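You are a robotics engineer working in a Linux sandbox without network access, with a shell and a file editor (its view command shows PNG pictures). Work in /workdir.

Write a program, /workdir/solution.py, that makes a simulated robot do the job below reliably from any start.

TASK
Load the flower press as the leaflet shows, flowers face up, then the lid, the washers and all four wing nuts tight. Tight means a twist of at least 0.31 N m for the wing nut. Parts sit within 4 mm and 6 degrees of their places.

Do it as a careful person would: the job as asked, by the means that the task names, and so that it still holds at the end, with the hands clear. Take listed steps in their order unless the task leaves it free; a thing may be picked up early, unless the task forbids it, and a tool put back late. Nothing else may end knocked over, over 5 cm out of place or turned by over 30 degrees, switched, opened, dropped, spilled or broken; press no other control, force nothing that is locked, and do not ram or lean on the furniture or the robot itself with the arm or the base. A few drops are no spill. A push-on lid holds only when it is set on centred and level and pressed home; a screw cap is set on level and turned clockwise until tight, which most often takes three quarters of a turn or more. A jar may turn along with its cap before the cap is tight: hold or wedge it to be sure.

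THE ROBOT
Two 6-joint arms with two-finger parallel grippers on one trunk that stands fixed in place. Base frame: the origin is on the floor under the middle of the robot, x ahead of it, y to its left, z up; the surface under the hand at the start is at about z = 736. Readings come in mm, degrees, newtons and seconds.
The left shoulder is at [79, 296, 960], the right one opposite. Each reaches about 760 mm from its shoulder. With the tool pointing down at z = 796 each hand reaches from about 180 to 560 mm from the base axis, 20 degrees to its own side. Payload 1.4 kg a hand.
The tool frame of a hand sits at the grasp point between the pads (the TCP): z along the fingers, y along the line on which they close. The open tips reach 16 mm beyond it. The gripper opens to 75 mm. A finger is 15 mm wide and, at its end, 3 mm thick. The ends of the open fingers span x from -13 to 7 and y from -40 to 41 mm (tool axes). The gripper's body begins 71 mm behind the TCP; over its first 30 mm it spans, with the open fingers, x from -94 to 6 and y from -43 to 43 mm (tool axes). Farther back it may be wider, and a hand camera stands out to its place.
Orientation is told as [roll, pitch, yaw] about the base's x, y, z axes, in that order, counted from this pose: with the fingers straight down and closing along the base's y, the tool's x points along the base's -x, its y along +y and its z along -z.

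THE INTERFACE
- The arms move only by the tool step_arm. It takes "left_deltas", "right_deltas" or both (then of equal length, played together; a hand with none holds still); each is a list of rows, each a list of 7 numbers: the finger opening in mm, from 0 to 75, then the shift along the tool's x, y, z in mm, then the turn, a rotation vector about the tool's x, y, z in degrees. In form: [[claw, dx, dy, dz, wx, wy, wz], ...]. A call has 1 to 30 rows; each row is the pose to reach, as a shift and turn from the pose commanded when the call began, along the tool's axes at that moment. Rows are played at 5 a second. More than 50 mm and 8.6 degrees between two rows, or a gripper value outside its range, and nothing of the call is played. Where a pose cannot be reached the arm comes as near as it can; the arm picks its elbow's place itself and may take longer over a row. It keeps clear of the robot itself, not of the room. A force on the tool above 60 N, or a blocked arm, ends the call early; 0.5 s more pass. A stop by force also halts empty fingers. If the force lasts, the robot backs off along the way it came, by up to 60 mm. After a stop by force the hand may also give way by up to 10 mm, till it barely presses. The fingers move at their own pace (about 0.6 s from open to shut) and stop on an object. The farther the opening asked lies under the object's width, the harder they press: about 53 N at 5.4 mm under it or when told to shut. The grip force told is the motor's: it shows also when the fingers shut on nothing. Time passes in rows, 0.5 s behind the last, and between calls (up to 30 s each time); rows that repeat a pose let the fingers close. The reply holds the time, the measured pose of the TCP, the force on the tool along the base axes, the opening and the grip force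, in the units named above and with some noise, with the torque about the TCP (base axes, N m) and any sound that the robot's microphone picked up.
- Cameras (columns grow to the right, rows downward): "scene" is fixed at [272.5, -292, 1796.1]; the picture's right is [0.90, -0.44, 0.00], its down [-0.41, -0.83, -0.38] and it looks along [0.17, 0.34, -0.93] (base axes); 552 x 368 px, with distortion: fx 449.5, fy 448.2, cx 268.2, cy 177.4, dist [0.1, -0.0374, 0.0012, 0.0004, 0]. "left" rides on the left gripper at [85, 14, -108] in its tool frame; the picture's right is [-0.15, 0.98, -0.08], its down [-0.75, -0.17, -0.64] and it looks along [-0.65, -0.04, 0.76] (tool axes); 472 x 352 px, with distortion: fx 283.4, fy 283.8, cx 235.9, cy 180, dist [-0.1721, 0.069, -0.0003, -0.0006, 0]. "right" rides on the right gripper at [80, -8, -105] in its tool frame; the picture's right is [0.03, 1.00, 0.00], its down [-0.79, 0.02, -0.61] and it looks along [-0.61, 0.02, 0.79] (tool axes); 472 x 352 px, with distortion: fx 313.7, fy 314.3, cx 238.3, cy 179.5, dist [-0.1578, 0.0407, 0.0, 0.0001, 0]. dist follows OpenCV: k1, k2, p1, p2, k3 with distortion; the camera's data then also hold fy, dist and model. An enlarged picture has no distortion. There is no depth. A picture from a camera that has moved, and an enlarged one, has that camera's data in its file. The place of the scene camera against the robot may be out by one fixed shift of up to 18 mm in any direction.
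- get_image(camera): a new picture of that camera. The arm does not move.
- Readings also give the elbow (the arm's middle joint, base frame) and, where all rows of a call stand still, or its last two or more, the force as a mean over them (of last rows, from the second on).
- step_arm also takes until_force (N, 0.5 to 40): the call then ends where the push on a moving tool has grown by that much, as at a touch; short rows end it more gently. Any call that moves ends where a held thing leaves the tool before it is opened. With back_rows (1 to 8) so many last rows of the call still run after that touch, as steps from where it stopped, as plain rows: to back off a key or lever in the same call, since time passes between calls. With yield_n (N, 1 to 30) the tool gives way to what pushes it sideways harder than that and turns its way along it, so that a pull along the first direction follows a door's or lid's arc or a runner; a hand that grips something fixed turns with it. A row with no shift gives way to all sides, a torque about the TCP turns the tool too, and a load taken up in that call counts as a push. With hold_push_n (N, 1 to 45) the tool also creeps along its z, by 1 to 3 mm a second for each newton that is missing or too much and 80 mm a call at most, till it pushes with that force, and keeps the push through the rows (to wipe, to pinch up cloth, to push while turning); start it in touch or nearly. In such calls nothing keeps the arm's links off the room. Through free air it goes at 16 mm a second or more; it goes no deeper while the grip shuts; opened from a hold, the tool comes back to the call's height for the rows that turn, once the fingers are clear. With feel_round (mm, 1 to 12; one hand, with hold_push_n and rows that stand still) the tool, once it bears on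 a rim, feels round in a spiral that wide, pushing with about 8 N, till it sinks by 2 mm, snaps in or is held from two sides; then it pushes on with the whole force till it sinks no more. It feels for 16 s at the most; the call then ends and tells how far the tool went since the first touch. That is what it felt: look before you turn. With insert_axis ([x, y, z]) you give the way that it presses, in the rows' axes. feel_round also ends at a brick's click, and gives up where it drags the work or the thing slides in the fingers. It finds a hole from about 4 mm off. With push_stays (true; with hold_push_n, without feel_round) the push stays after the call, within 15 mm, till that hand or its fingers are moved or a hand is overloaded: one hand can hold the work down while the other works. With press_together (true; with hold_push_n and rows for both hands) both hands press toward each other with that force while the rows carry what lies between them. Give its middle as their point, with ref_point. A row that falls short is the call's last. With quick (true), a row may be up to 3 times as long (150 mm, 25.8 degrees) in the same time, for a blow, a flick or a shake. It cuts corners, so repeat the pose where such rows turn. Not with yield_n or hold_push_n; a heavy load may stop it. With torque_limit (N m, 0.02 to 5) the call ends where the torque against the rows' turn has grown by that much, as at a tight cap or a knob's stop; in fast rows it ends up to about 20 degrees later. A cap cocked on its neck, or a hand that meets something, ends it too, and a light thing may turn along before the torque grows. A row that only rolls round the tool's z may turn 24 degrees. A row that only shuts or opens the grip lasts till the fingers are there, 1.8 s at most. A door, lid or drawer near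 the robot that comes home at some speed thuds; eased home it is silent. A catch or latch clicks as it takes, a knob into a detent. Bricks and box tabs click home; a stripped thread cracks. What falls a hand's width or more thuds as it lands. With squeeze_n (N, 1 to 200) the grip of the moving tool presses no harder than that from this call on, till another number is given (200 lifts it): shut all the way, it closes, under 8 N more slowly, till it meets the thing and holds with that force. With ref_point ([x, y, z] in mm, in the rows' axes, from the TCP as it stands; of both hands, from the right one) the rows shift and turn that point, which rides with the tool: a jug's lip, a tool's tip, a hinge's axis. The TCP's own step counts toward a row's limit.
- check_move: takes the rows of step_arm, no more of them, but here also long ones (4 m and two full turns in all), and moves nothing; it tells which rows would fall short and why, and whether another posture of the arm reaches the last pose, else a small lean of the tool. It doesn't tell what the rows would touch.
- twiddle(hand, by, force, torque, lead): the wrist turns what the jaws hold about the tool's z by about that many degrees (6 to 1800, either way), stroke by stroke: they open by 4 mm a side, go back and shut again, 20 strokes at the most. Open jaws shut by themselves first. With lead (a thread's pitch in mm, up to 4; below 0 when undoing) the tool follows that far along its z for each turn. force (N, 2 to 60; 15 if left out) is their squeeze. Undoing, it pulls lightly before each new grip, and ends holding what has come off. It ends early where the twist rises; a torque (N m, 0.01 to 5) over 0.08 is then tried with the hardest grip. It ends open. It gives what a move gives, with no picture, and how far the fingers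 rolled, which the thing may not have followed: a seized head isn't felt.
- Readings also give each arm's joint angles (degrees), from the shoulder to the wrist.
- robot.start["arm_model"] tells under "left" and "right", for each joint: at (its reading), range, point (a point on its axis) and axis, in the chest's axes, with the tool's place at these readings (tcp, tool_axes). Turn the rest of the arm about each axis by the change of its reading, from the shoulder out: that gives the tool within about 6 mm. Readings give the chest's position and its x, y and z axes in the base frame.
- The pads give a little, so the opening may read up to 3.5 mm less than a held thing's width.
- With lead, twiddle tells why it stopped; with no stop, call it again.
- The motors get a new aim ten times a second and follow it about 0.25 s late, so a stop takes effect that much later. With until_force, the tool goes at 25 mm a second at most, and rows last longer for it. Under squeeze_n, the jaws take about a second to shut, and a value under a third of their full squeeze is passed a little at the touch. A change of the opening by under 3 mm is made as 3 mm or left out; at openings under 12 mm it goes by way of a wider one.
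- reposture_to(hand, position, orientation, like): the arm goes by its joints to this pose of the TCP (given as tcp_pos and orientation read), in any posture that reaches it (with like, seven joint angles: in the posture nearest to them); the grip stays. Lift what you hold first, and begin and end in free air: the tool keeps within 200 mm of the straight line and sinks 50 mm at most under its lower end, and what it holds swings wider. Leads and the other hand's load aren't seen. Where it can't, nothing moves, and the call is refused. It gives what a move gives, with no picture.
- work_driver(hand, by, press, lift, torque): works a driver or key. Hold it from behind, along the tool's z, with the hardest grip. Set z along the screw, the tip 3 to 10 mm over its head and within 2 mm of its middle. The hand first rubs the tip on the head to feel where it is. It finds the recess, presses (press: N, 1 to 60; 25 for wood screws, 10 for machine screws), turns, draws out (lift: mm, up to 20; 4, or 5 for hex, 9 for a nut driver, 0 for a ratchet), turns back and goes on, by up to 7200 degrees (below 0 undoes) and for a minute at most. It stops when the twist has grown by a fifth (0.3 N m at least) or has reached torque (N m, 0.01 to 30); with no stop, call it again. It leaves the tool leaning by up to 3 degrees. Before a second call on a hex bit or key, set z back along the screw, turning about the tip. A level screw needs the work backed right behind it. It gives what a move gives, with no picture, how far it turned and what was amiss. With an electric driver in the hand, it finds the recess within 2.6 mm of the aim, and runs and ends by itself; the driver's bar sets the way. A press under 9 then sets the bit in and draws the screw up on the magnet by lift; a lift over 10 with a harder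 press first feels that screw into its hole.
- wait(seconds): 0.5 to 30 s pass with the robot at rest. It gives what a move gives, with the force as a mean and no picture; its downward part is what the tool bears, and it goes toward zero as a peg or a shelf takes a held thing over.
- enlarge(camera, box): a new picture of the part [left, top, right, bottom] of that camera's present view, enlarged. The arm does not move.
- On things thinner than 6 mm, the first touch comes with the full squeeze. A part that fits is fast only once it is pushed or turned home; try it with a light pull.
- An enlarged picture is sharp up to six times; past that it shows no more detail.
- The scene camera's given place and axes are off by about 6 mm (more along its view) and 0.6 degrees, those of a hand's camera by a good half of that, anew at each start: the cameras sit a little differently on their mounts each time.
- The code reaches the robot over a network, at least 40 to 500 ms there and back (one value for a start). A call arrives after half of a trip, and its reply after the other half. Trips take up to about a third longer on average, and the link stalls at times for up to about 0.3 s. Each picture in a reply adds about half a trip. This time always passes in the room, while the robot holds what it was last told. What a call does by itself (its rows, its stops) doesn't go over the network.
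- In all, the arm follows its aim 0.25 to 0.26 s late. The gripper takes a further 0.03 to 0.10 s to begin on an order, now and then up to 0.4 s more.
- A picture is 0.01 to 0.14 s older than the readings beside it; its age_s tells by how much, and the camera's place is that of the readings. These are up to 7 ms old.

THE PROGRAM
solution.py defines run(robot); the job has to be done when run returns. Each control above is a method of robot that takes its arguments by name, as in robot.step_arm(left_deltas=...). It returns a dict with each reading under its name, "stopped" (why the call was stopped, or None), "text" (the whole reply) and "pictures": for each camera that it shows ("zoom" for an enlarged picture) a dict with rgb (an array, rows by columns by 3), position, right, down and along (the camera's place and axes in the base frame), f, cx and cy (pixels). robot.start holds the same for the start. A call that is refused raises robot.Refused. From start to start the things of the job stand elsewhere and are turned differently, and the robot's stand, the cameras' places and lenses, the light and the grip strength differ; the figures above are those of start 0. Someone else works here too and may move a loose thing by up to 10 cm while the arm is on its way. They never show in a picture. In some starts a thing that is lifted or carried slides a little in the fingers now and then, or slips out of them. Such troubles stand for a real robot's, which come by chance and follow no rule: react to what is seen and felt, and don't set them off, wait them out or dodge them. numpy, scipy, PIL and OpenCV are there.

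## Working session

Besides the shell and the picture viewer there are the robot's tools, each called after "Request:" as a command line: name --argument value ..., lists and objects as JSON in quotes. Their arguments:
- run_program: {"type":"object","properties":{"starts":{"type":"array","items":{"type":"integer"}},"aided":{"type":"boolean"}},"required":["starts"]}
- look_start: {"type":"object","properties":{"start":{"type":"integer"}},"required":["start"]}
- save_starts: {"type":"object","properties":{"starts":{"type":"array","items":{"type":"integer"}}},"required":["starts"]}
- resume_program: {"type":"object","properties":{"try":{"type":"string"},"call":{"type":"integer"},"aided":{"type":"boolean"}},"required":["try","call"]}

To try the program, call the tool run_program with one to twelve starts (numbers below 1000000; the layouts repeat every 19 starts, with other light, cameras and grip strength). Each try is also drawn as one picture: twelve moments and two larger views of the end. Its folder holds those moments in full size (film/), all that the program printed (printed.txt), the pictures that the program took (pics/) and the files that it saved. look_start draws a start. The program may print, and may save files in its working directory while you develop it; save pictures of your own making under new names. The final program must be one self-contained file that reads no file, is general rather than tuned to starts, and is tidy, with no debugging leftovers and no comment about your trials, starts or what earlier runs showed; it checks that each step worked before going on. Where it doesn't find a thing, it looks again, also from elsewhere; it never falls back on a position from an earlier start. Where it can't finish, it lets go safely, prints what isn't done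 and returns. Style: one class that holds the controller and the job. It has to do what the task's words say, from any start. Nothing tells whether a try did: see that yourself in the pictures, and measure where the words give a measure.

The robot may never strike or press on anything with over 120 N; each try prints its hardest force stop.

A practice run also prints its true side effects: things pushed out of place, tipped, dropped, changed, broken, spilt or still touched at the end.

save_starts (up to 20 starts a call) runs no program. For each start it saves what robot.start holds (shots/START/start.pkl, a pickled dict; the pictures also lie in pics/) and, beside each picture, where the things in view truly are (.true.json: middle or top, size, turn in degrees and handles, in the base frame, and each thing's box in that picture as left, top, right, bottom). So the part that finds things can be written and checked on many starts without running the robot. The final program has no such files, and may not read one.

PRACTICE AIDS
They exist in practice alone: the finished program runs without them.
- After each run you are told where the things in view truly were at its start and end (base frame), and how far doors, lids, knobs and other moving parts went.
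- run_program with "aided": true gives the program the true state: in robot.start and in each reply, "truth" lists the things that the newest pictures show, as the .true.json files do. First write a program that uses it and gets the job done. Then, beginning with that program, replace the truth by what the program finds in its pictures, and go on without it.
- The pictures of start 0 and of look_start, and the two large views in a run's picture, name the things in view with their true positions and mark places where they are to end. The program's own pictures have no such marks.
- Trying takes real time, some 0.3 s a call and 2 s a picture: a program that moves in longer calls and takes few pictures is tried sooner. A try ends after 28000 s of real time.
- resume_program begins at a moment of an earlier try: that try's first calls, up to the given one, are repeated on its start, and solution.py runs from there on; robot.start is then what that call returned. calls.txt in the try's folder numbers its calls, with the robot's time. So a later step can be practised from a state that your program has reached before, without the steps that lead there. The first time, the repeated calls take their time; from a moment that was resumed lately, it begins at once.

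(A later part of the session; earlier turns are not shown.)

```bash
cd /workdir && cat src/55_find.py src/60_hands.py
```

```text
    # ------------------------------------------------------------------ finding things

    KIT = {"lid": 1, "base": 1, "card": 7, "nut": 4, "washer": 4}
    WORKPLACE = np.array([460.0, 60.0]), np.array([320.0, 540.0])

    def survey(self, rows, arms):
        """Pictures of the table from above, in rows at these distances from the robot."""
        views = []
        for arm in arms:
            columns = range(530, 50, -90) if arm is self.left else range(0, -400, -95)
            for number, x in enumerate(rows):
                for y in columns[::(-1) ** number]:
                    self.peer(arm, np.array([x, y, self.table]), 340, 90)
                    views.append(self.look(arm))
        return views

    def loose(self, kind):
        return [thing for thing in self.things if thing.kind == kind]

    def find_trays(self, views):
        """The two blue trays, the left one first."""
        top = self.overhead(views, np.array([480, 60, self.table + self.TRAY_TOP]), (320, 580), 2.0)
        blue = blur(top.tone[..., 1] - top.tone[..., 0], 0.7)
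        level = 0.6 * np.percentile(blue[top.known], 93)
        found = []
        for contour in cv2.findContours((blue > level).astype(np.uint8), cv2.RETR_EXTERNAL, cv2.CHAIN_APPROX_NONE)[0]:
            box = cv2.minAreaRect(contour)
            if 105 < min(box[1]) and max(box[1]) < 175:
                corners = self.lift(top, cv2.boxPoints(box), self.table + self.TRAY_TOP)
                frame = pose(spin(wrap(bearing(corners[1] - corners[0]), 90)), np.r_[corners.mean(0)[:2], self.table])
                found.append(self.make_tray(frame, *np.ptp(apply(inverse(frame), corners), axis=0)[:2]))
        return sorted(found, key=lambda tray: -tray.frame[1, 3])

    def guesses(self, kind, views):
        """Things of a kind that the pictures may show anywhere on the table, the likeliest first."""
        middle, half = self.WORKPLACE
        if kind == "nut":
            top = self.overhead(views, np.r_[middle, self.table + 8], half, 1.5, self.press_bulk())
            yellow = -blur(top.tone[..., 1], 1)
            yellow -= np.maximum(cv2.morphologyEx(yellow, cv2.MORPH_OPEN, disc(9)), -0.25)
            mass = blur(np.maximum(yellow - 0.08, 0) * (top.tone[..., 0] > -0.15), 5)
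            peaks = np.argwhere((mass == cv2.dilate(mass, disc(9))) & (mass > 0.015))
            places = self.lift(top, peaks[np.argsort(-mass[tuple(peaks.T)]), ::-1], self.table + 8)
            return [self.make_thing(kind, pose(None, place - 8 * UP)) for place in places if place[0] < 655][:16]
        thing = self.make_thing(kind, pose(None, np.r_[middle, self.table + self.TRAY_TOP * (kind != "base")]))
        stances = [pose(spin(yaw), thing.frame[:3, 3]) for yaw in range(0, 180, 180 if kind == "washer" else 4)]
        found, unsized = [], kind in ("lid", "card") and not self.press
        for score, frame in self.scan(thing, views, stances, half, 6 + 3 * self.KIT[kind]):
            thing = self.make_thing(kind, frame)
            corners = apply(frame, self.corners(thing))
            best = sorted(views, key=lambda view: norm(view.frame[:3, 3] - frame[:3, 3])
                          - 200 * self.in_sight(view, corners).mean())
            found.append((score + self.fit(thing, best[:2], [3, 3, 1, 0, 0, 3, 0.02 * unsized]), thing))
        self.dbg = found  # DEV
        return [thing for merit, thing in sorted(found, key=lambda pair: -pair[0]) if merit > 0.7]

    def clashes(self, thing):
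        """Whether a thing would be where another is known to be."""
        place = self.middle(thing)
        for other in self.things if thing is self.press else self.others(thing):
            if other is thing or (thing is self.press and other.frame[2, 3] > self.table + 17):
                continue
            if other.kind == "tray" and thing.kind != "base":
                continue
            if other.kind in ("nut", "washer"):
                if thing.kind in ("nut", "washer") and norm((self.middle(other) - place)[:2]) < 11:
                    return True
            elif self.outside(other, place) < {"nut": -3, "washer": -3, "card": 12}.get(thing.kind, 25):
                if place[2] < self.top_of(other) + 0.5 or thing.kind in ("base", "lid"):
                    return True
        return False

    def stances(self, thing, heights):
        """Poses in which a thing may rest at its place, on ground of these heights."""
        step = {"washer": 180, "nut": 12}.get(thing.kind, 4)
        turns = [spin(yaw) @ rot([tilt, 0, 0]) @ spin(roll)
                 for tilt, roll in thing.rests for yaw in range(0, 360 if tilt else 180, step)]
        return [self.resting(thing, turn, np.r_[self.middle(thing)[:2], height]) for height in heights for turn in turns]

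    def resting(self, thing, turn, place):
        """The pose in which a thing, turned so, has its middle above a place and its lowest point level with it."""
        corners = self.corners(thing) @ turn.T
        return pose(turn, place - np.r_[(corners.min(0) + corners.max(0))[:2] / 2, corners[:, 2].min()])

    def underside(self, thing):
        """The height of the ground on which a thing rests."""
        lowest = apply(thing.frame, self.corners(thing))[:, 2].min()
        return min(self.grounds(thing), key=lambda height: abs(height - lowest))

    def grounds(self, thing):
        """The heights at which a thing may have come to rest at its place."""
        heights, bare = [], True
        for other in self.others(thing) if thing.kind not in ("base", "tray") else []:
            beyond = self.outside(other, self.middle(thing))
            if other.kind == "tray" and beyond < 5:
                levels = {"nut": [self.TRAY_FLOOR], "washer": [self.TRAY_TOP, self.TRAY_FLOOR]}
                heights += [self.table + level for level in levels.get(thing.kind, [self.TRAY_TOP])]
                bare &= beyond > -5
            elif other.kind in ("base", "lid", "card") and beyond < 0:
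                heights.append(self.top_of(other))
        return heights + [self.table] * bool(bare)

    @staticmethod
    def top_of(thing):
        return apply(thing.frame, thing.parts[1].points * thing.scale)[:, 2].mean()

    def read_face(self, card, view):
        """What a card shows, or None; turns its +x toward the flower's head or the fern's tip."""
        def detail(image):
            fine, coarse = (blur(image * seen, sigma) / (blur(seen, sigma) + 1e-6) for sigma in (2.5, 5))
            return np.float32(np.tanh(8 * (fine - coarse)) * seen)

        top = self.overhead([view], self.middle(card), 70, 1.0)
        x, y = np.mgrid[-56:57, -22:23]
        pixels = self.project(top, apply(card.frame, np.dstack([x, y, 0 * x + self.CARD]) * card.scale))
        seen, tone = self.sample(1.0 * top.known, pixels)[..., 0].round(), self.sample(top.tone, pixels)
        if hasattr(view, 'dev'): seen, tone = view.dev  # DEV
        if seen.mean() < 0.6:
            return None
        leaves = 1.0 * (np.hypot((x + 11.5 + 8.5 * np.sign(y)) / 1.4, np.abs(y) - 8) < 5)
        petals = np.abs(np.hypot(x - 33, y) - 9.5) < 5.5
        drawings = {"daisy": leaves - petals / 2, "pansy": leaves + petals, "fern": (x > -37) & (9 * np.abs(y) < 52 - x)}
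        darkness = np.pad(detail(-tone[..., 2]), 6)
        likeness, face, way = max(
            (cv2.matchTemplate(darkness, detail(drawing[::way, ::way]), cv2.TM_CCORR_NORMED).max(), face, way)
            for face, drawing in drawings.items() for way in (1, -1))
        colours = tone[seen > 0][:, :2]
        paper = np.median(colours, axis=0)
        self.dbg = likeness, paper[0] - paper[1], np.percentile(norm(colours - paper), 92), np.linalg.norm(darkness), way  # DEV
        if likeness > 0.58:
            card.frame = card.frame @ pose(spin(90 - 90 * way))
            return face
        return "spacer" if paper[0] > paper[1] and np.percentile(norm(colours - paper), 92) < 0.2 else None

    def looks_right(self, thing, view):
        """Whether a thing has its own colour where it is taken to be."""
        if thing.kind == "card":
            face = self.read_face(thing, view)
            thing.face = thing.face or face
            return face is not None and face == thing.face
        if thing.kind not in ("nut", "washer"):
            return True
        pixels = self.project(view, apply(thing.frame, self.corners(thing)))
        blue = np.percentile(self.sample(self.tone(view), 0.8 * pixels[:, None] + 0.2 * pixels[::5])[..., 1], 15)
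        self.dbg = blue  # DEV
        return (blue < -0.2) == (thing.kind == "nut")

    def spot(self, thing, views, half=18, heights=None):
        """Finds a thing near its last place in close pictures; tells whether it is there."""
        last, found = thing.frame, []
        small = thing.kind in ("nut", "washer")
        tilt = {"lid": 1.5, "nut": 3.0}.get(thing.kind, 0.0)
        stances = self.stances(thing, heights or [self.underside(thing)])
        for score, frame in self.scan(thing, views[:1], stances, half, 6):
            reversed_ = frame[2, 2] > 0.5 and frame[:, 0] @ last[:, 0] < 0
            thing.frame = frame @ pose(spin(180 * reversed_))
            support = self.fit(thing, views, [2, 2, 0.3, tilt, tilt, 4], 3 if small else 5)
            print('   spot', thing.kind, '%.2f %.2f' % (score, support), self.middle(thing), '%.0f %.0f' % (bearing(thing.frame[:, 0]), lean(thing.frame))) if not found else 0  # DEV
            sure = support > max(0.58, small * (0.95 - score))
            if sure and not self.clashes(thing) and any(self.looks_right(thing, view) for view in views):
                found.append((support + score, thing.frame))
        thing.frame = max(found, key=lambda pair: pair[0])[1] if found else last
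        return bool(found)

    def close_up(self, arm, thing, margin=22):
        return self.look(arm, self.around(self.middle(thing), np.abs(self.corners(thing)[:, 0]).max() + margin))

    def inspect(self, arm, thing, half=18):
        """Looks at a thing from above and from aside; tells whether it is within a distance of its place."""
        views = []
        for yaw, slant in ((90, 0), (0, 24)):
            self.peer(arm, self.middle(thing), 265 + half, yaw, slant)
            views.append(self.close_up(arm, thing, half + 6))
        if thing.kind == "nut":
            thing.rests = self.NUT_RESTS
        there = any(self.spot(thing, order, half, self.grounds(thing)) for order in (views, views[::-1]))
        tilt = min((tilt for tilt, _ in thing.rests), key=lambda tilt: abs(tilt - lean(thing.frame)))
        thing.rests = [rest for rest in thing.rests if rest[0] == tilt]
        return there

    def forget(self, thing):
        self.things = [other for other in self.things if other is not thing]

    def nearer_arm(self, place):
        return min(self.arms, key=lambda arm: norm(place[:2] - arm.shoulder[:2]))

    def take_stock(self, kinds, rows, arms=None):
        """Looks over the table for the trays and for the missing things of these kinds."""
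        views = self.survey(rows, arms or self.arms)
        for tray in self.find_trays(views):
            known = [other for other in self.loose("tray") if self.outside(other, tray.frame[:3, 3]) < 50]
            if known:
                self.relocate(known[0], tray.frame)
            else:
                self.things.append(tray)
        for kind in kinds:
            wanted = self.KIT[kind] - sum(thing.kind == kind for thing in self.fitted)
            on_lid = [self.make_thing(kind, self.press.frame @ pose(None, [x, y, 60]))
                      for x, y in product((-52, 0, 52), (-20, 20)) if self.on_press("lid")]
            for thing in self.guesses(kind, views) + on_lid if len(self.loose(kind)) < wanted else []:
                if len(self.loose(kind)) < wanted and not self.clashes(thing):
                    if self.inspect(self.nearer_arm(self.middle(thing)), thing, 25):
                        self.things.append(thing)
            if kind == "card" and self.loose(kind) and not self.press:
                self.rescale(np.median([card.scale for card in self.loose(kind)]) - 0.01)

    def rescale(self, scale):
        self.scale = scale
        for thing in self.things:
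            if thing.kind != "tray":
                thing.scale = scale
    # ------------------------------------------------------------------ grasping

    SQUEEZE = {"card": 7, "lid": 50, "washer": 20, "nut": 25, "base": 25, "tray": 50}
    BARRED = 200.0

    def clearance(self, tool, claw, held=None):
        """How much room the hand has beside it in a pose; its fingertips may just touch the ground."""
        hand = self.hand_at(shifted(tool, 3 * UP), claw)
        points = apply(hand.frame, self.hand_points(claw))
        room = points[:, 2].min() - self.table
        for other in self.others(held):
            near = points[self.outside(other, points) < 25]
            if len(near):
                room = min(room, self.distance(other, near), self.distance(hand, apply(other.frame, self.corners(other))))
        return room

    def strain(self, arm, tool, claw, held=None):
        """A cost for a pose that grows as reach and room get tight, and passes BARRED where they fail."""
        reach = min(self.solve(arm, shifted(tool, height * UP))[1] for height in (0, 45))
        if reach < 3:
            return 2 * self.BARRED - reach
        room = self.clearance(tool, claw, held)
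        return 20 / min(reach, 25) + (10 / min(room, 5) if room > 2 else self.BARRED + 10 - 5 * room)

    def holds(self, thing):
        """Ways to take a thing: the spot under the fingertips, the hand's yaw against the thing's,
        how far ahead of the spot the fingers are, their pitch, roll and opening, and a cost."""
        around = range(0, 360, 15)
        if thing.kind == "tray":
            rim = thing.parts[1].points[:, 0].mean()
            return [((rim, y, 5), yaw, 0, 0, 0, 26, 0) for y in (-70, 0, 70) for yaw in (-90, 90)]
        if thing.kind == "base" and any(part.kind == "lid" for part in self.fitted):
            return [((0, 0, 67), yaw, 0, pitch, 0, 45, pitch / 10) for yaw, pitch in product(around, (0, 20))]
        if thing.kind == "base":
            pairs = product((-52, 52), (0, 180), (0, 15, 30))
            return ([((x, 0, 54), yaw, 0, pitch, 0, 75, pitch / 20) for x, yaw, pitch in pairs]
                    + [((x, y, 58), yaw, 0, 35, 0, 26, 12) for x, y in self.STUDS for yaw in around[::2]])
        if thing.kind == "card":
            return [((0, 0, low), yaw, -13, 5, roll, 68, low + abs(roll))
                    for low, yaw, roll in product((-4.5, -2, -0.4), (0, 180), (0, -3, 3)) if low < -1 or not roll]
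        if thing.kind == "lid":
            return [((0, 0, 17), yaw, 0, pitch, 0, 50, pitch / 10 + abs(wrap(yaw - 90, 180)) / 60)
                    for yaw, pitch in product(around, range(0, 45, 8))]
        if thing.kind == "washer":
            return [((0, 0, low), yaw, 0, pitch, roll, 32, low + pitch / 5 + abs(roll) / 3)
                    for low, yaw, pitch, roll in product((-4.5, -0.4), around, range(0, 45, 8), (0, -7, 7))
                    if low < -1 or not roll]
        if lean(thing.frame) < 45:
            return [((0, 0, low), yaw, ahead, pitch, 0, 18, low / 3 + pitch / 5)
                    for (low, ahead), yaw, pitch in product(((6.5, 14), (9, 13), (11.5, 12)), (0, 180), (0, 15, 30))]
        to_stand_up = [(90, pitch, (45 - pitch) / 5) for pitch in (27, 36, 45) if lean(thing.frame) - pitch < 77]
        to_lay_better = [(yaw, pitch, 9 + pitch / 10) for yaw, pitch in product((-90, 90), (0, 20, 35))]
        by_wing_tips = [((0, 0, 13), yaw, 0, pitch, 0, claw, cost + (claw < 45))
                        for (yaw, pitch, cost), claw in product(to_stand_up + to_lay_better, (39, 45))]
        return by_wing_tips + [((0, 0, 9), yaw + half, 0, pitch, 0, 30 + abs(yaw) / 4, 18 + abs(yaw) / 5 + pitch / 10)
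                               for yaw, half, pitch in product(range(-60, 61, 20), (0, 180), (0, 20, 35))]

    def grasp_pose(self, thing, spot, yaw, ahead, pitch, roll):
        """The tool's pose for one of a thing's holds; beside a lying nut the fingertips touch the ground."""
        yaw += bearing(thing.frame[:, 0])
        place = apply(thing.frame, np.multiply(spot, thing.scale)) + spin(yaw)[:, 0] * ahead
        lowest = place[2] if lean(thing.frame) < 45 else apply(thing.frame, self.corners(thing))[:, 2].min() - 0.4
        tool = self.aimed(place, yaw, pitch, roll, point=(0.5 + pitch / 18, 0, 10))
        return shifted(tool, UP * (lowest - apply(tool, [(6.5, 0, 16), (-12, 0, 16)])[:, 2].min()))

    def choose_grasp(self, thing, errand):
        """The best hand and grasp for a thing, or None; errand gives the cost of what follows."""
        best, least = None, self.BARRED
        for *hold, claw, cost in sorted(self.holds(thing), key=lambda hold: hold[-1]):
            tool = self.grasp_pose(thing, *hold)
            cost += 3 * thing.tried.count(hold)
            for arm in self.arms if cost + 2.8 < least else ():
                total = cost + self.strain(arm, tool, claw)
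                if total < least:
                    total += errand(arm, thing, inverse(tool) @ thing.frame)
                if total < least:
                    best, least = Record(arm=arm, hold=hold, claw=claw), total
        print('grasp', thing.kind, self.middle(thing), best and (best.arm.name, best.hold, best.claw, '%.1f' % least))  # DEV
        return best

    def seize(self, thing, grasp):
        """Closes a hand on a thing, unless the thing is no longer where it was."""
        def goal(height=0):
            return shifted(self.grasp_pose(thing, *grasp.hold), height * UP)

        def seen(reach):
            view = self.close_up(arm, thing, 10)
            slant = norm(unit(self.middle(thing) - view.frame[:3, 3])[:2])
            return self.fit(thing, [view], [2, 2, 1.5 * slant ** 5, 0, 0, 3], reach) > 0.5

        arm, expected = grasp.arm, thing.frame
        self.travel(arm, goal(35), grasp.claw)
        there = seen(8) if thing.kind == "tray" else self.spot(thing, [self.close_up(arm, thing)])
        if not there or self.apart(thing, expected, thing.frame) > 12 or thing.frame[:, 0] @ expected[:, 0] < 0:
            return False
        self.move(arm, goal(22), goal(1), step=5)
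        for attempt in range(4):
            if not seen(4):
                break
            self.settle(arm, goal(), within=0.7, angle=1.0, tries=4)
            print('   settled', gap(goal(), self.hand(arm)), arm.q)  # DEV
            if attempt and norm(gap(goal(), self.hand(arm))[:3]) < attempt + 0.3:
                return self.close_on(arm, thing)
        self.move(arm, shifted(self.hand(arm), 35 * UP))
        return False

    def close_on(self, arm, thing):
        """Shuts a hand and notes how the thing has come to sit in it; tells whether it met the thing."""
        for rows in (4, 1, 1, 1):
            if self.opening(arm) - self.grip(arm, 0, rows, squeeze_n=self.SQUEEZE[thing.kind]) < 0.5:
                break
        view, before, found = self.close_up(arm, thing, 10), thing.frame, []
        tilt = 5 * (thing.kind == "nut")
        for yaw in (0, -15, 15, -30, 30) if thing.kind == "nut" else (0,):
            thing.frame = pose(spin(yaw), self.middle(thing)) @ shifted(before, -self.middle(thing))
            found.append((self.fit(thing, [view], [2, 2, 0.1 + tilt / 10, tilt, tilt, 3 + tilt], 4), thing.frame))
            thing.frame = before
        thing.frame = max(found, key=lambda pair: pair[0])[1]
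        thing.taken_at, thing.width = self.hand(arm), self.opening(arm)
        thing.grip = inverse(thing.taken_at) @ thing.frame
        print('  seized', self.opening(arm), gap(self.hand(arm), self.grasp_pose(thing, *thing.tried[-1])))  # DEV
        if thing.width < 1.2:
            self.let_go(arm)
        return thing.width >= 1.2

    def pick_up(self, thing, errand):
        """Lifts a thing; returns the arm that holds it, or None once the thing has been looked for anew."""
        grasp = self.choose_grasp(thing, errand)
        thing.tried.append(grasp and grasp.hold)
        if grasp and self.seize(thing, grasp):
            arm = grasp.arm
            arm.held, arm.load = thing, np.r_[UP * (thing.kind == "lid"), 0, 0, 0]
            if self.move(arm, shifted(self.hand(arm), 25 * UP), step=5) and self.see_held(arm):
                return arm
            if self.opening(arm) > 1.2:
                self.move(arm, shifted(thing.taken_at, 2 * UP), step=5)
            self.let_go(arm)
        elif thing.kind in ("nut", "washer") and thing.tried[-2:] == [None, None]:
            self.draw_clear(thing)
        if not self.inspect(self.nearer_arm(self.middle(thing)), thing, 30):
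            self.forget(thing)
        return None

    def draw_clear(self, thing):
        """Draws a small thing that no grasp fits into the open, with the fingertips on top of it."""
        place, last, choices = self.middle(thing), thing.frame, [(self.BARRED, None, None, None)]
        for way in (40 * spin(angle)[:, 0] for angle in range(0, 360, 20)):
            lane = place + 5 * UP * (thing.kind == "washer") + np.outer((0.3, 0.6, 1, 1.3), way)
            thing.frame = shifted(last, way)
            if min(self.distance(other, lane) for other in self.others(thing)) > 4:
                stuck = self.choose_grasp(thing, lambda *_: 0) is None
                for arm, yaw, pitch in product(self.arms, range(0, 360, 30), (0, 25, 50)):
                    tool = self.aimed(place + 3 * UP, yaw, pitch, point=(min(pitch, 6), 0, 16))
                    cost = sum(self.strain(arm, shifted(tool, shift), 6, thing) for shift in (0, way))
                    choices.append((cost + 40 * stuck + pitch / 5 + way[0] / 10, arm, shifted(tool, -7 * UP), way))
        _, arm, tool, way = min(choices, key=lambda choice: choice[0])
        thing.frame = last
        print('draw', '%.1f' % _, way, tool is not None and (bearing(-tool[:, 0]), lean(tool)))  # DEV
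        if arm and self.travel(arm, shifted(tool, 30 * UP), 6):
            self.move(arm, tool, shifted(tool, way), shifted(tool, way + 30 * UP), step=4)
            thing.frame = shifted(last, 0.6 * way)

    def still_holds(self, arm):
        """Whether the fingers are as far apart as when they closed on what they hold."""
        return abs(self.opening(arm) - arm.held.width) < 0.5 + 0.3 * min(arm.held.width, 10)

    def see_held(self, arm, views=None, spread=(2.5, 1, 2.5, 1.5, 3, 2)):
        """Measures how a thing sits in the fingers; tells whether it is still there."""
        thing, tool, found = arm.held, self.hand(arm), []
        thing.frame = tool @ thing.grip
        if not self.still_holds(arm):
            return False
        views = views or [self.close_up(arm, thing, 12)]
        for x, pitch in product((0, -5, 5), (0, -10, 10)):
            thing.frame = tool @ nudged(thing.grip, np.array([x, 0, 0, 0, pitch, 0]))
            found.append((self.fit(thing, views, spread, 4, tool), thing.frame))
            if found[0][0] > 0.72:
                break
        support, thing.frame = max(found, key=lambda pair: pair[0])
        print('   held %.2f %d' % (support, len(found)), gap(inverse(tool) @ thing.frame, thing.grip), self.opening(arm))  # DEV
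        if support > 0.55:
            thing.grip = inverse(tool) @ thing.frame
        return support > 0.55

    def let_go(self, arm):
        """Opens a hand a little and draws it up."""
        if arm.held:
            arm.held.frame = self.hand(arm) @ arm.held.grip
        self.grip(arm, min(75, max(self.opening(arm) + 12, 18)))
        arm.held, arm.load = None, np.zeros(6)
        self.move(arm, shifted(self.hand(arm), 35 * UP), step=8)

    def fetch(self, kind, face, errand):
        """Gets a loose thing of a kind into a hand, wherever it has got to; returns that arm."""
        searches = 0
        for _ in range(20):
            choice = [thing for thing in self.loose(kind) if thing.face == face]
            if not choice:
                searches += 1
                if searches > 3:
                    break
                self.take_stock([kind], [(500,), (250, 420, 590), (300, 470)][searches - 1])
                continue
            thing = min(choice, key=lambda thing: thing.frame[0, 3] + 3 * lean(thing.frame) + 150 * len(thing.tried))
            if lean(thing.frame) > 45:
                self.set_aside(thing)
                continue
            arm = self.pick_up(thing, errand)
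            if arm:
                return arm
        raise RuntimeError(f"no {face or kind} could be {'picked up' if choice else 'found'}")

    def set_aside(self, nut, reserved=()):
        """Puts a nut on a free spot near the robot, as nearly upright as the hand can turn it."""
        arm = self.pick_up(nut, lambda arm, *_: 5 * (arm is self.left))
        if arm:
            nut.tried = []
            self.put_down(arm, self.berth(arm, nut, reserved))

    def berth(self, arm, nut, reserved):
        """The tool's pose for setting a nut down; should it stay on its side, the next grasp can stand it up."""
        def placed(tilt, yaw=0, spot=np.zeros(3)):
            return self.resting(nut, spin(yaw) @ rot([tilt, 0, 0]), spot) @ inverse(nut.grip)

        def drop(tilt):
            return max(0.0, -apply(placed(tilt), self.hand_points(44))[:, 2].min())

        def awkward(tilt):
            pitch, roll = placed(tilt)[2, :2]
            return max(0, pitch - 0.56, -pitch - 0.72, abs(roll) - 0.2, drop(tilt) / 40 - 0.1)

        tilt = min((0, 10, 20, 28, 35, 41, 96, 118), key=awkward)
        spots = np.array(list(product(range(220, 420, 20), range(-380, 400, 20), [self.table + drop(tilt) + 0.5])))
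        room = np.min([self.outside(other, spots) for other in (*self.others(nut), *reserved)], axis=0)
        stretch = np.abs(norm((spots - arm.shoulder)[:, :2]) - 290)
        merit = np.minimum(room, 55) - (stretch / 35) ** 2 - 25 * (spots[:, 1] > -130)
        choices = []
        for rank, spot in enumerate(spots[np.argsort(-merit)[:40:2]]):
            for yaw in range(0, 360, 15):
                cost = rank / 5 + self.strain(arm, placed(tilt, yaw, spot), 44, nut)
                if tilt > 30 and cost < self.BARRED:
                    cost += min(self.strain(arm, self.aimed(spot + 15 * UP, yaw + 90, 45), 45, nut), 50)
                choices.append((cost, placed(tilt, yaw, spot)))
            if min(cost for cost, _ in choices) < rank + 8:
                break
        print('  berth', tilt, '%.1f' % drop(tilt), rank, *[(c, t[:3, 3], bearing(-t[:, 0])) for c, t in [min(choices, key=lambda pair: pair[0])]])  # DEV
        return min(choices, key=lambda pair: pair[0])[1]

    def put_down(self, arm, tool):
        """Lets go of the held thing with the hand in a pose, and looks where it has come to rest."""
        thing = arm.held
        if self.travel(arm, shifted(tool, 15 * UP)) and self.move(arm, tool, step=4):
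            self.settle(arm, tool, within=(3, 3, 0.8), angle=2, tries=2)
        self.let_go(arm)
        if not self.inspect(arm, thing, 25):
            self.forget(thing)
```

```bash
cd /workdir && cat src/70_arrange.py src/80_load.py
```

```text
    # ------------------------------------------------------------------ bringing the work within reach

    # How far ahead the press stands, and how it is turned.
    FOR_LOADING, FOR_TURNING = (340, 55), (360, 110)

    def footprint(self, thing, frame):
        half = np.abs(self.corners(thing)).max(0)
        steps = np.linspace(-1, 1, 13)
        return apply(frame, np.array([*product(steps, (-1, 1), [0]), *product((-1, 1), steps, [0])]) * half)

    def route(self, thing, goal):
        """Poses by which a thing slides to a goal, as clear of the other large things as may be."""
        fixed = [other for other in self.others(thing) if other.kind in ("tray", "base", "lid", "card")
                 and self.outside(thing, self.middle(other)) > 0]
        whole, routes = gap(goal, thing.frame), []
        for share, aside, turn in product((0.3, 0.6, 0.9), range(-90, 91, 15), (0, 0.3, 0.7)):
            via = nudged(thing.frame, whole * np.repeat([share, turn], 3) + [0, aside, 0, 0, 0, 0])
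            poses = [nudged(start, gap(end, start) * k / 8)
                     for start, end in ((thing.frame, via), (via, goal)) for k in range(1, 9)]
            prints = np.array([self.footprint(thing, frame) for frame in poses])
            room = np.min([np.full(16, 25)] + [self.outside(other, prints).min(1) for other in fixed], axis=0)
            routes.append((np.exp(-room / 6).sum() + abs(aside) / 100, poses))
        return min(routes, key=lambda pair: pair[0])[1]

    def drag(self, thing, goal):
        """Clears the way, then slides a thing toward a goal for as far as one grasp allows."""
        def reached(arm, grip):
            return [*(self.solve(arm, frame @ inverse(grip))[1] > 3 for frame in route), False].index(False)

        def in_way(nut):
            room = [self.outside(ghost, self.middle(nut)) for ghost in (thing, *swept[1:])]
            cramped = room[-1] < 45 + lean(nut.frame) / 2 and None not in nut.tried
            return room[0] > 0 and (min(room[1:]) < 32 or cramped)

        route = self.route(thing, goal)
        swept = [Record(parts=thing.parts, scale=thing.scale, frame=frame) for frame in route]
        for _ in range(10):
            for nut in sorted(filter(in_way, self.loose("nut")), key=lambda nut: len(nut.tried))[:1]:
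                self.set_aside(nut, swept)
        grasp = self.choose_grasp(thing, lambda arm, _, grip: len(route) - reached(arm, grip))
        thing.tried.append(grasp and grasp.hold)
        if grasp and self.seize(thing, grasp):
            arm = grasp.arm
            steps = route[:max(1, reached(arm, thing.grip))]
            level = [shifted(frame, UP * (thing.frame - frame)[2, 3]) for frame in steps]
            self.move(arm, *(frame @ inverse(thing.grip) for frame in level), step=8)
            self.relocate(thing, self.hand(arm) @ thing.grip)
            self.let_go(arm)
            thing.tried = []

    def relocate(self, thing, frame):
        """Notes that a thing has slid to a new pose, with all that lies on it."""
        frame = pose(spin(bearing(frame[:, 0])), np.r_[frame[:2, 3], thing.frame[2, 3]])
        for other in self.others(thing):
            if other.kind not in ("tray", "base") and self.outside(thing, self.middle(other)) < 0:
                other.frame = frame @ inverse(thing.frame) @ other.frame
        thing.frame = frame

    def press_site(self, ahead, turn):
        """A pose of the press, about so far ahead and turned so, that both hands reach, clear of the nut tray."""
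        fixed = [thing for thing in self.things if thing.kind in ("tray", "lid") and thing is not self.card_tray]
        choices = []
        for x, y, yaw in product(range(-30, 10, 5), range(-60, 130, 10), (-10, 0, 7)):
            site = pose(spin(turn + yaw), [ahead + x, y, self.table])
            room = min(self.outside(thing, self.footprint(self.press, site)).min() for thing in fixed)
            choices.append((2 * abs(x) + abs(y + 10) + 2 * abs(yaw) + 8 * max(22 - room, 0), site))
        return min(choices, key=lambda pair: pair[0])[1]

    def tray_berth(self, tray, site):
        """The nearest pose of the card tray in which all cards are in reach and the press has room."""
        cards = np.array([card.frame[:3, 3] for card in self.loose("card") if self.outside(tray, card.frame[:3, 3]) < 0]
                         + [tray.frame[:3, 3]])
        choices = []
        for x, y in product(range(-260, 1, 10), range(-150, 200, 10)):
            frame = shifted(tray.frame, [x, y, 0])
            edge = self.footprint(tray, frame)
            faults = [norm((cards + [x, y, 0] - self.left.shoulder)[:, :2]).max() - 490,
                      125 - norm(edge - site[:3, 3]).min(), 190 - edge[:, 0].min(), frame[1, 3] - 410]
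            choices.append((np.hypot(x, y) + 20 * np.maximum(faults, 0).sum(), frame))
        return min(choices, key=lambda pair: pair[0])[1]

    def shift_tray(self, tray, goal):
        for _ in range(4):
            if norm(self.footprint(tray, goal) - self.footprint(tray, tray.frame)).max() < 25:
                return
            self.drag(tray, goal)
            self.take_stock([], [tray.frame[0, 3] - 30], [self.left])
        raise RuntimeError("the card tray could not be slid to its place")

    def shift_press(self, goal):
        for _ in range(6):
            if abs(wrap(bearing(goal[:, 0]) - bearing(self.press.frame[:, 0]))) > 90:
                goal = goal @ pose(spin(180))
            off = gap(goal, self.press.frame)
            if norm(off[:2]) < 25 and abs(off[5]) < 10:
                return
            self.drag(self.press, goal)
            self.find_press()
        raise RuntimeError("the press could not be slid within reach")

    def find_press(self):
        """Finds the press again, with a hand that is free."""
        arm = self.nearer_arm(self.press.frame[:3, 3])
        arm = self.other(arm) if arm.held else arm
        if not any(self.inspect(arm, self.press, half) for half in (40, 130, 200)):
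            raise RuntimeError("the press is no longer to be found")

    def measure_press(self):
        """Gets the kit's size and the press's height from pictures all around."""
        views = []
        for arm in self.arms:
            for yaw, slant in ((90, 0), (0, 30), (45, 42), (135, 18)):
                self.peer(arm, self.middle(self.press), 230, yaw, slant)
                views.append(self.close_up(arm, self.press))
        for reach in (5, 2):
            support = self.fit(self.press, views, [2, 2, 1.5, 0, 0, 2, 0.02], reach)
        print('measure', support, self.scale, self.press.scale, self.press.frame[:3, 3] - self.table * UP)  # DEV
        if support < 0.7:
            self.press.scale, self.press.frame[2, 3] = self.scale, self.table
            self.find_press()
        self.rescale(self.press.scale)
        return support >= 0.7
    # ------------------------------------------------------------------ loading the press

    PROBES = [(0, 0), (0, 0), (1.2, 0), (-1.2, 0), (0, 1), (0, -1), (2.4, 0), (-2.4, 0)]

    def seats(self, kind, place, face):
        """The poses on the press in which a part may end; all flowers point the same way."""
        yaws = range(0, 360, 180 if kind in ("card", "lid") else 15)
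        flowers = [part for part in self.fitted if part.face not in (None, "spacer")]
        if flowers and face not in (None, "spacer"):
            yaws = [bearing(flowers[0].seat[:, 0])]
        return [pose(spin(yaw), np.multiply(place, self.scale)) for yaw in yaws]

    def install(self, kind, place, face=None):
        """Fetches a part and sets it on the press, until it is seen to sit there."""
        def best_seat(arm, thing, grip):
            claw = {"card": 60, "lid": 36, "washer": 28, "nut": 18}[kind]
            tools = [shifted(self.press.frame @ seat @ inverse(grip), 7 * UP) for seat in seats]
            costs = [self.strain(arm, tool, claw, thing) for tool in tools]
            return min(costs), seats[np.argmin(costs)]

        seats = self.seats(kind, place, face)
        for _ in range(6):
            arm = self.fetch(kind, face, lambda *how: best_seat(*how)[0])
            part = arm.held
            part.seat = best_seat(arm, part, part.grip)[1]
            if self.lower_onto_studs(arm, part):
                self.let_go(arm)
            elif self.opening(arm) > 1.5:
                self.put_down(arm, part.taken_at)
                continue
            else:
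                self.let_go(arm)
            last = part.frame
            arrived = norm(gap(last, self.press.frame @ part.seat)[:2]) < 15
            if arrived and any(self.sits(arm, part, yaw) for yaw in (None, 0, 90)):
                self.forget(part)
                self.fitted.append(part)
                if kind == "lid":
                    on_top = [solid(apply(part.seat, piece.points * self.scale) / self.scale) for piece in part.parts]
                    self.press.parts = on_top + self.press.parts
                self.mark(face or kind)  # DEV
                return
            part.frame = last
            if not self.inspect(arm, part, 50):
                self.forget(part)
        raise RuntimeError(f"the {face or kind} could not be set on the press")

    def lower_onto_studs(self, arm, part):
        """Threads the held part past the tips of the studs and dowels; tells whether it got to its seat."""
        release = part.seat[2, 3] + {"card": 4.5, "washer": 8.0}.get(part.kind, 0.0)
        gates = np.multiply([self.STUD_TOP] + [self.DOWEL_TOP] * (part.kind == "card"), self.scale)
        if not self.approach(arm, part, gates[0]):
            return False
        self.move(arm, self.over_seat(part, gates[0] + 10), step=5)
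        for gate in gates:
            if not any(self.pass_gate(arm, part, gate, max(gate - 9, release), probe) for probe in self.PROBES):
                return False
        if release < gates[-1] - 10:
            self.bring(arm, part, release, 1.2)
        return True

    def approach(self, arm, part, height):
        """Carries the held part to where the press shows past it; tells whether both are seen there."""
        for _ in range(4):
            before = self.press.frame
            self.travel(arm, self.lookout(arm, part, height))
            part.frame = self.hand(arm) @ part.grip
            if not self.still_holds(arm):
                return False
            if not self.see_press(self.look(arm)):
                self.find_press()
            elif norm(gap(self.press.frame, before)) < 6:
                self.press.sighted = self.press.frame
                return self.see_both(arm, part, height)
        return False

    def pass_gate(self, arm, part, gate, below, probe):
        """Lines the held part up over tips of a height and lowers it; tells whether it went past them."""
        aside = spin(bearing(self.hand(arm)[:, 0])) @ np.r_[probe, 0]
        for _ in range(5):
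            if not self.still_holds(arm):
                return False
            self.bring(arm, part, gate + 2, 0.4, aside)
            if not self.see_both(arm, part, gate):
                return False
            off = gap(self.over_seat(part, gate + 2, aside) @ part.grip, part.frame)
            print('   off', off)  # DEV
            if norm(off[:2]) + abs(off[5]) * (part.kind in ("card", "lid")) < (0.9 if part.kind == "card" else 0.6):
                break
        self.bring(arm, part, max(gate - 1.5, below), 0.55, aside)
        self.bring(arm, part, below, 1.5, aside)
        if part.kind == "lid" and (self.hand(arm) - self.over_seat(part, below))[2, 3] > 5:
            spiral = [aside + spin(45 * k)[:, 0] * (1 + k / 10) for k in range(25)]
            self.move(arm, *(self.over_seat(part, below, shift) for shift in spiral + [aside]))
            print('   stirred', gap(self.over_seat(part, below), self.hand(arm)))  # DEV
        if not self.see_both(arm, part, gate):
            return False
        corners = apply(inverse(self.press.frame) @ part.frame, part.parts[0].points * [1, 1, 0] * part.scale)
        height = corners[:, 2].max() if part.kind == "card" else corners[:, 2].mean()
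        print('  gate %.1f %.1f' % (height - gate, below - gate), gap(inverse(self.press.frame) @ part.frame, part.seat), self.ft(arm), self.n)  # DEV
        if height < max(gate - 4, below + 2.5):
            return True
        self.bring(arm, part, gate + 4, 2, aside)
        return False

    def over_seat(self, part, height, aside=(0, 0, 0)):
        """The tool's pose that has the held part at a height above the press's foot."""
        frame = shifted(self.press.frame @ part.seat, aside + UP * (height - part.seat[2, 3]))
        return frame @ inverse(part.grip)

    def bring(self, arm, part, height, within, aside=(0, 0, 0)):
        goal = self.over_seat(part, height, aside)
        if norm(gap(goal, self.hand(arm))[:3]) > 5:
            self.move(arm, goal, step=2.5)
        angle = within * np.array([1.5, 1.5, 0.8]) if part.kind in ("card", "lid") else 2.5
        ok = self.settle(arm, goal, part.grip[:3, 3], (within, within, max(within, 0.8)), angle, int(1.7 / within ** 2) + 1)
        print('   bring %.1f' % height, ok, gap(goal @ part.grip, self.hand(arm) @ part.grip), self.n)  # DEV

    def lookout(self, arm, part, height):
        """A pose near the one over the seat from which the camera sees the studs past the held part."""
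        studs = self.STUDS * self.scale if part.kind in ("card", "lid") else [part.seat[:2, 3]]
        marks = apply(self.press.frame, [(x + dx, y + dy, z * self.scale) for (x, y), dx, dy, z
                                         in product(studs, (-3, 3), (-3, 3), (60, 68, 75))])
        lens, choices = self.lenses[arm.name], []
        for x, y, z in product(*[(0, -12, 12, -40, 40, -60, 60)] * 2, (10, 22)) if part.kind != "card" else [(0, 0, 10)]:
            tool = self.over_seat(part, height + z, self.press.frame[:3, :3] @ [x, y, 0])
            view = Record(rgb=lens["rgb"], f=lens["f"], centre=np.array([lens["cx"], lens["cy"]]),
                          frame=tool @ arm.mount, tool=tool, opening=self.opening(arm))
            part.frame = tool @ part.grip
            seen = self.in_sight(view, marks) & ~self.hides(part, view.frame[:3, 3], marks, 1)
            choices.append((seen.mean() - norm([x, y, z]) / 200 - (self.solve(arm, tool)[1] < 3), tool))
        return max(choices, key=lambda pair: pair[0])[1]

    def see_both(self, arm, part, height):
        """Measures the held part and the press in the same pictures; tells whether the part is still held."""
        large = part.kind in ("card", "lid")
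        part.frame, target = self.hand(arm) @ part.grip, self.over_seat(part, height - 6) @ part.grip
        views = [self.look(arm, np.vstack([self.around(apply(frame, (x, 0, 0)), 40 if large else 20)
                                           for frame in (part.frame, target)])) for x in ((-55, 55) if large else (0,))]
        if not self.see_held(arm, views):
            return False
        if part.kind == "lid":
            self.press.frame = self.press.sighted
            self.fit(self.press, views + [self.look(arm)], [0.7, 0.7, 0.2, 0, 0, 0.3], 2.5)
        elif not self.see_press(self.look(arm)):
            return False
        elif large:
            self.fit(self.press, views, [1, 1, 0.3, 0, 0, 0.7], 2)
        else:
            stud = self.make_thing("stud", self.press.frame @ pose(None, part.seat[:3, 3] * [1, 1, 0]))
            support = self.fit(stud, views, [0.6, 0.6, 0, 0, 0, 0], 2)
            print('   stud %.2f' % support, apply(inverse(self.press.frame), stud.frame[:3, 3])[:2] - part.seat[:2, 3], self.press.frame[2, 3] - self.table)  # DEV
            if support > 0.5:
                part.seat = pose(part.seat, [*apply(inverse(self.press.frame), stud.frame[:3, 3])[:2], part.seat[2, 3]])
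        return True

    def see_press(self, view):
        """Follows the press in a wide picture; tells whether it is still about where it was."""
        last = self.press.frame
        if self.fit(self.press, [view], [3, 3, 1, 0, 0, 2], 6) > 0.72:
            return True
        self.press.frame = last
        return self.spot(self.press, [view])

    def sits(self, arm, part, yaw):
        """Whether a part that was let go lies on its seat, seen from where the hand is or with it at a yaw."""
        part.frame = self.press.frame @ part.seat
        if yaw is None:
            self.move(arm, self.raised(arm, self.hand(arm)))
        else:
            self.peer(arm, self.middle(part), 240, yaw, 24)
        if not self.see_press(self.look(arm)):
            self.find_press()
        part.frame = seat = self.press.frame @ part.seat
        if part.kind == "nut":
            return self.see_nut(arm, part)
        view = self.close_up(arm, part, 12)
        support = self.fit(part, [view], [1.5, 1.5, 0.5, 1, 2, 2], 4)
        there = support > 0.55 and self.looks_right(part, view)
        print('   support %.2f' % support)  # DEV
        off = gap(part.frame, seat)
        print('  sits', there, off)  # DEV
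        return there and norm(off[:3]) < 3.5 and lean(part.frame) < (9 if part.kind == "washer" else 3)
```

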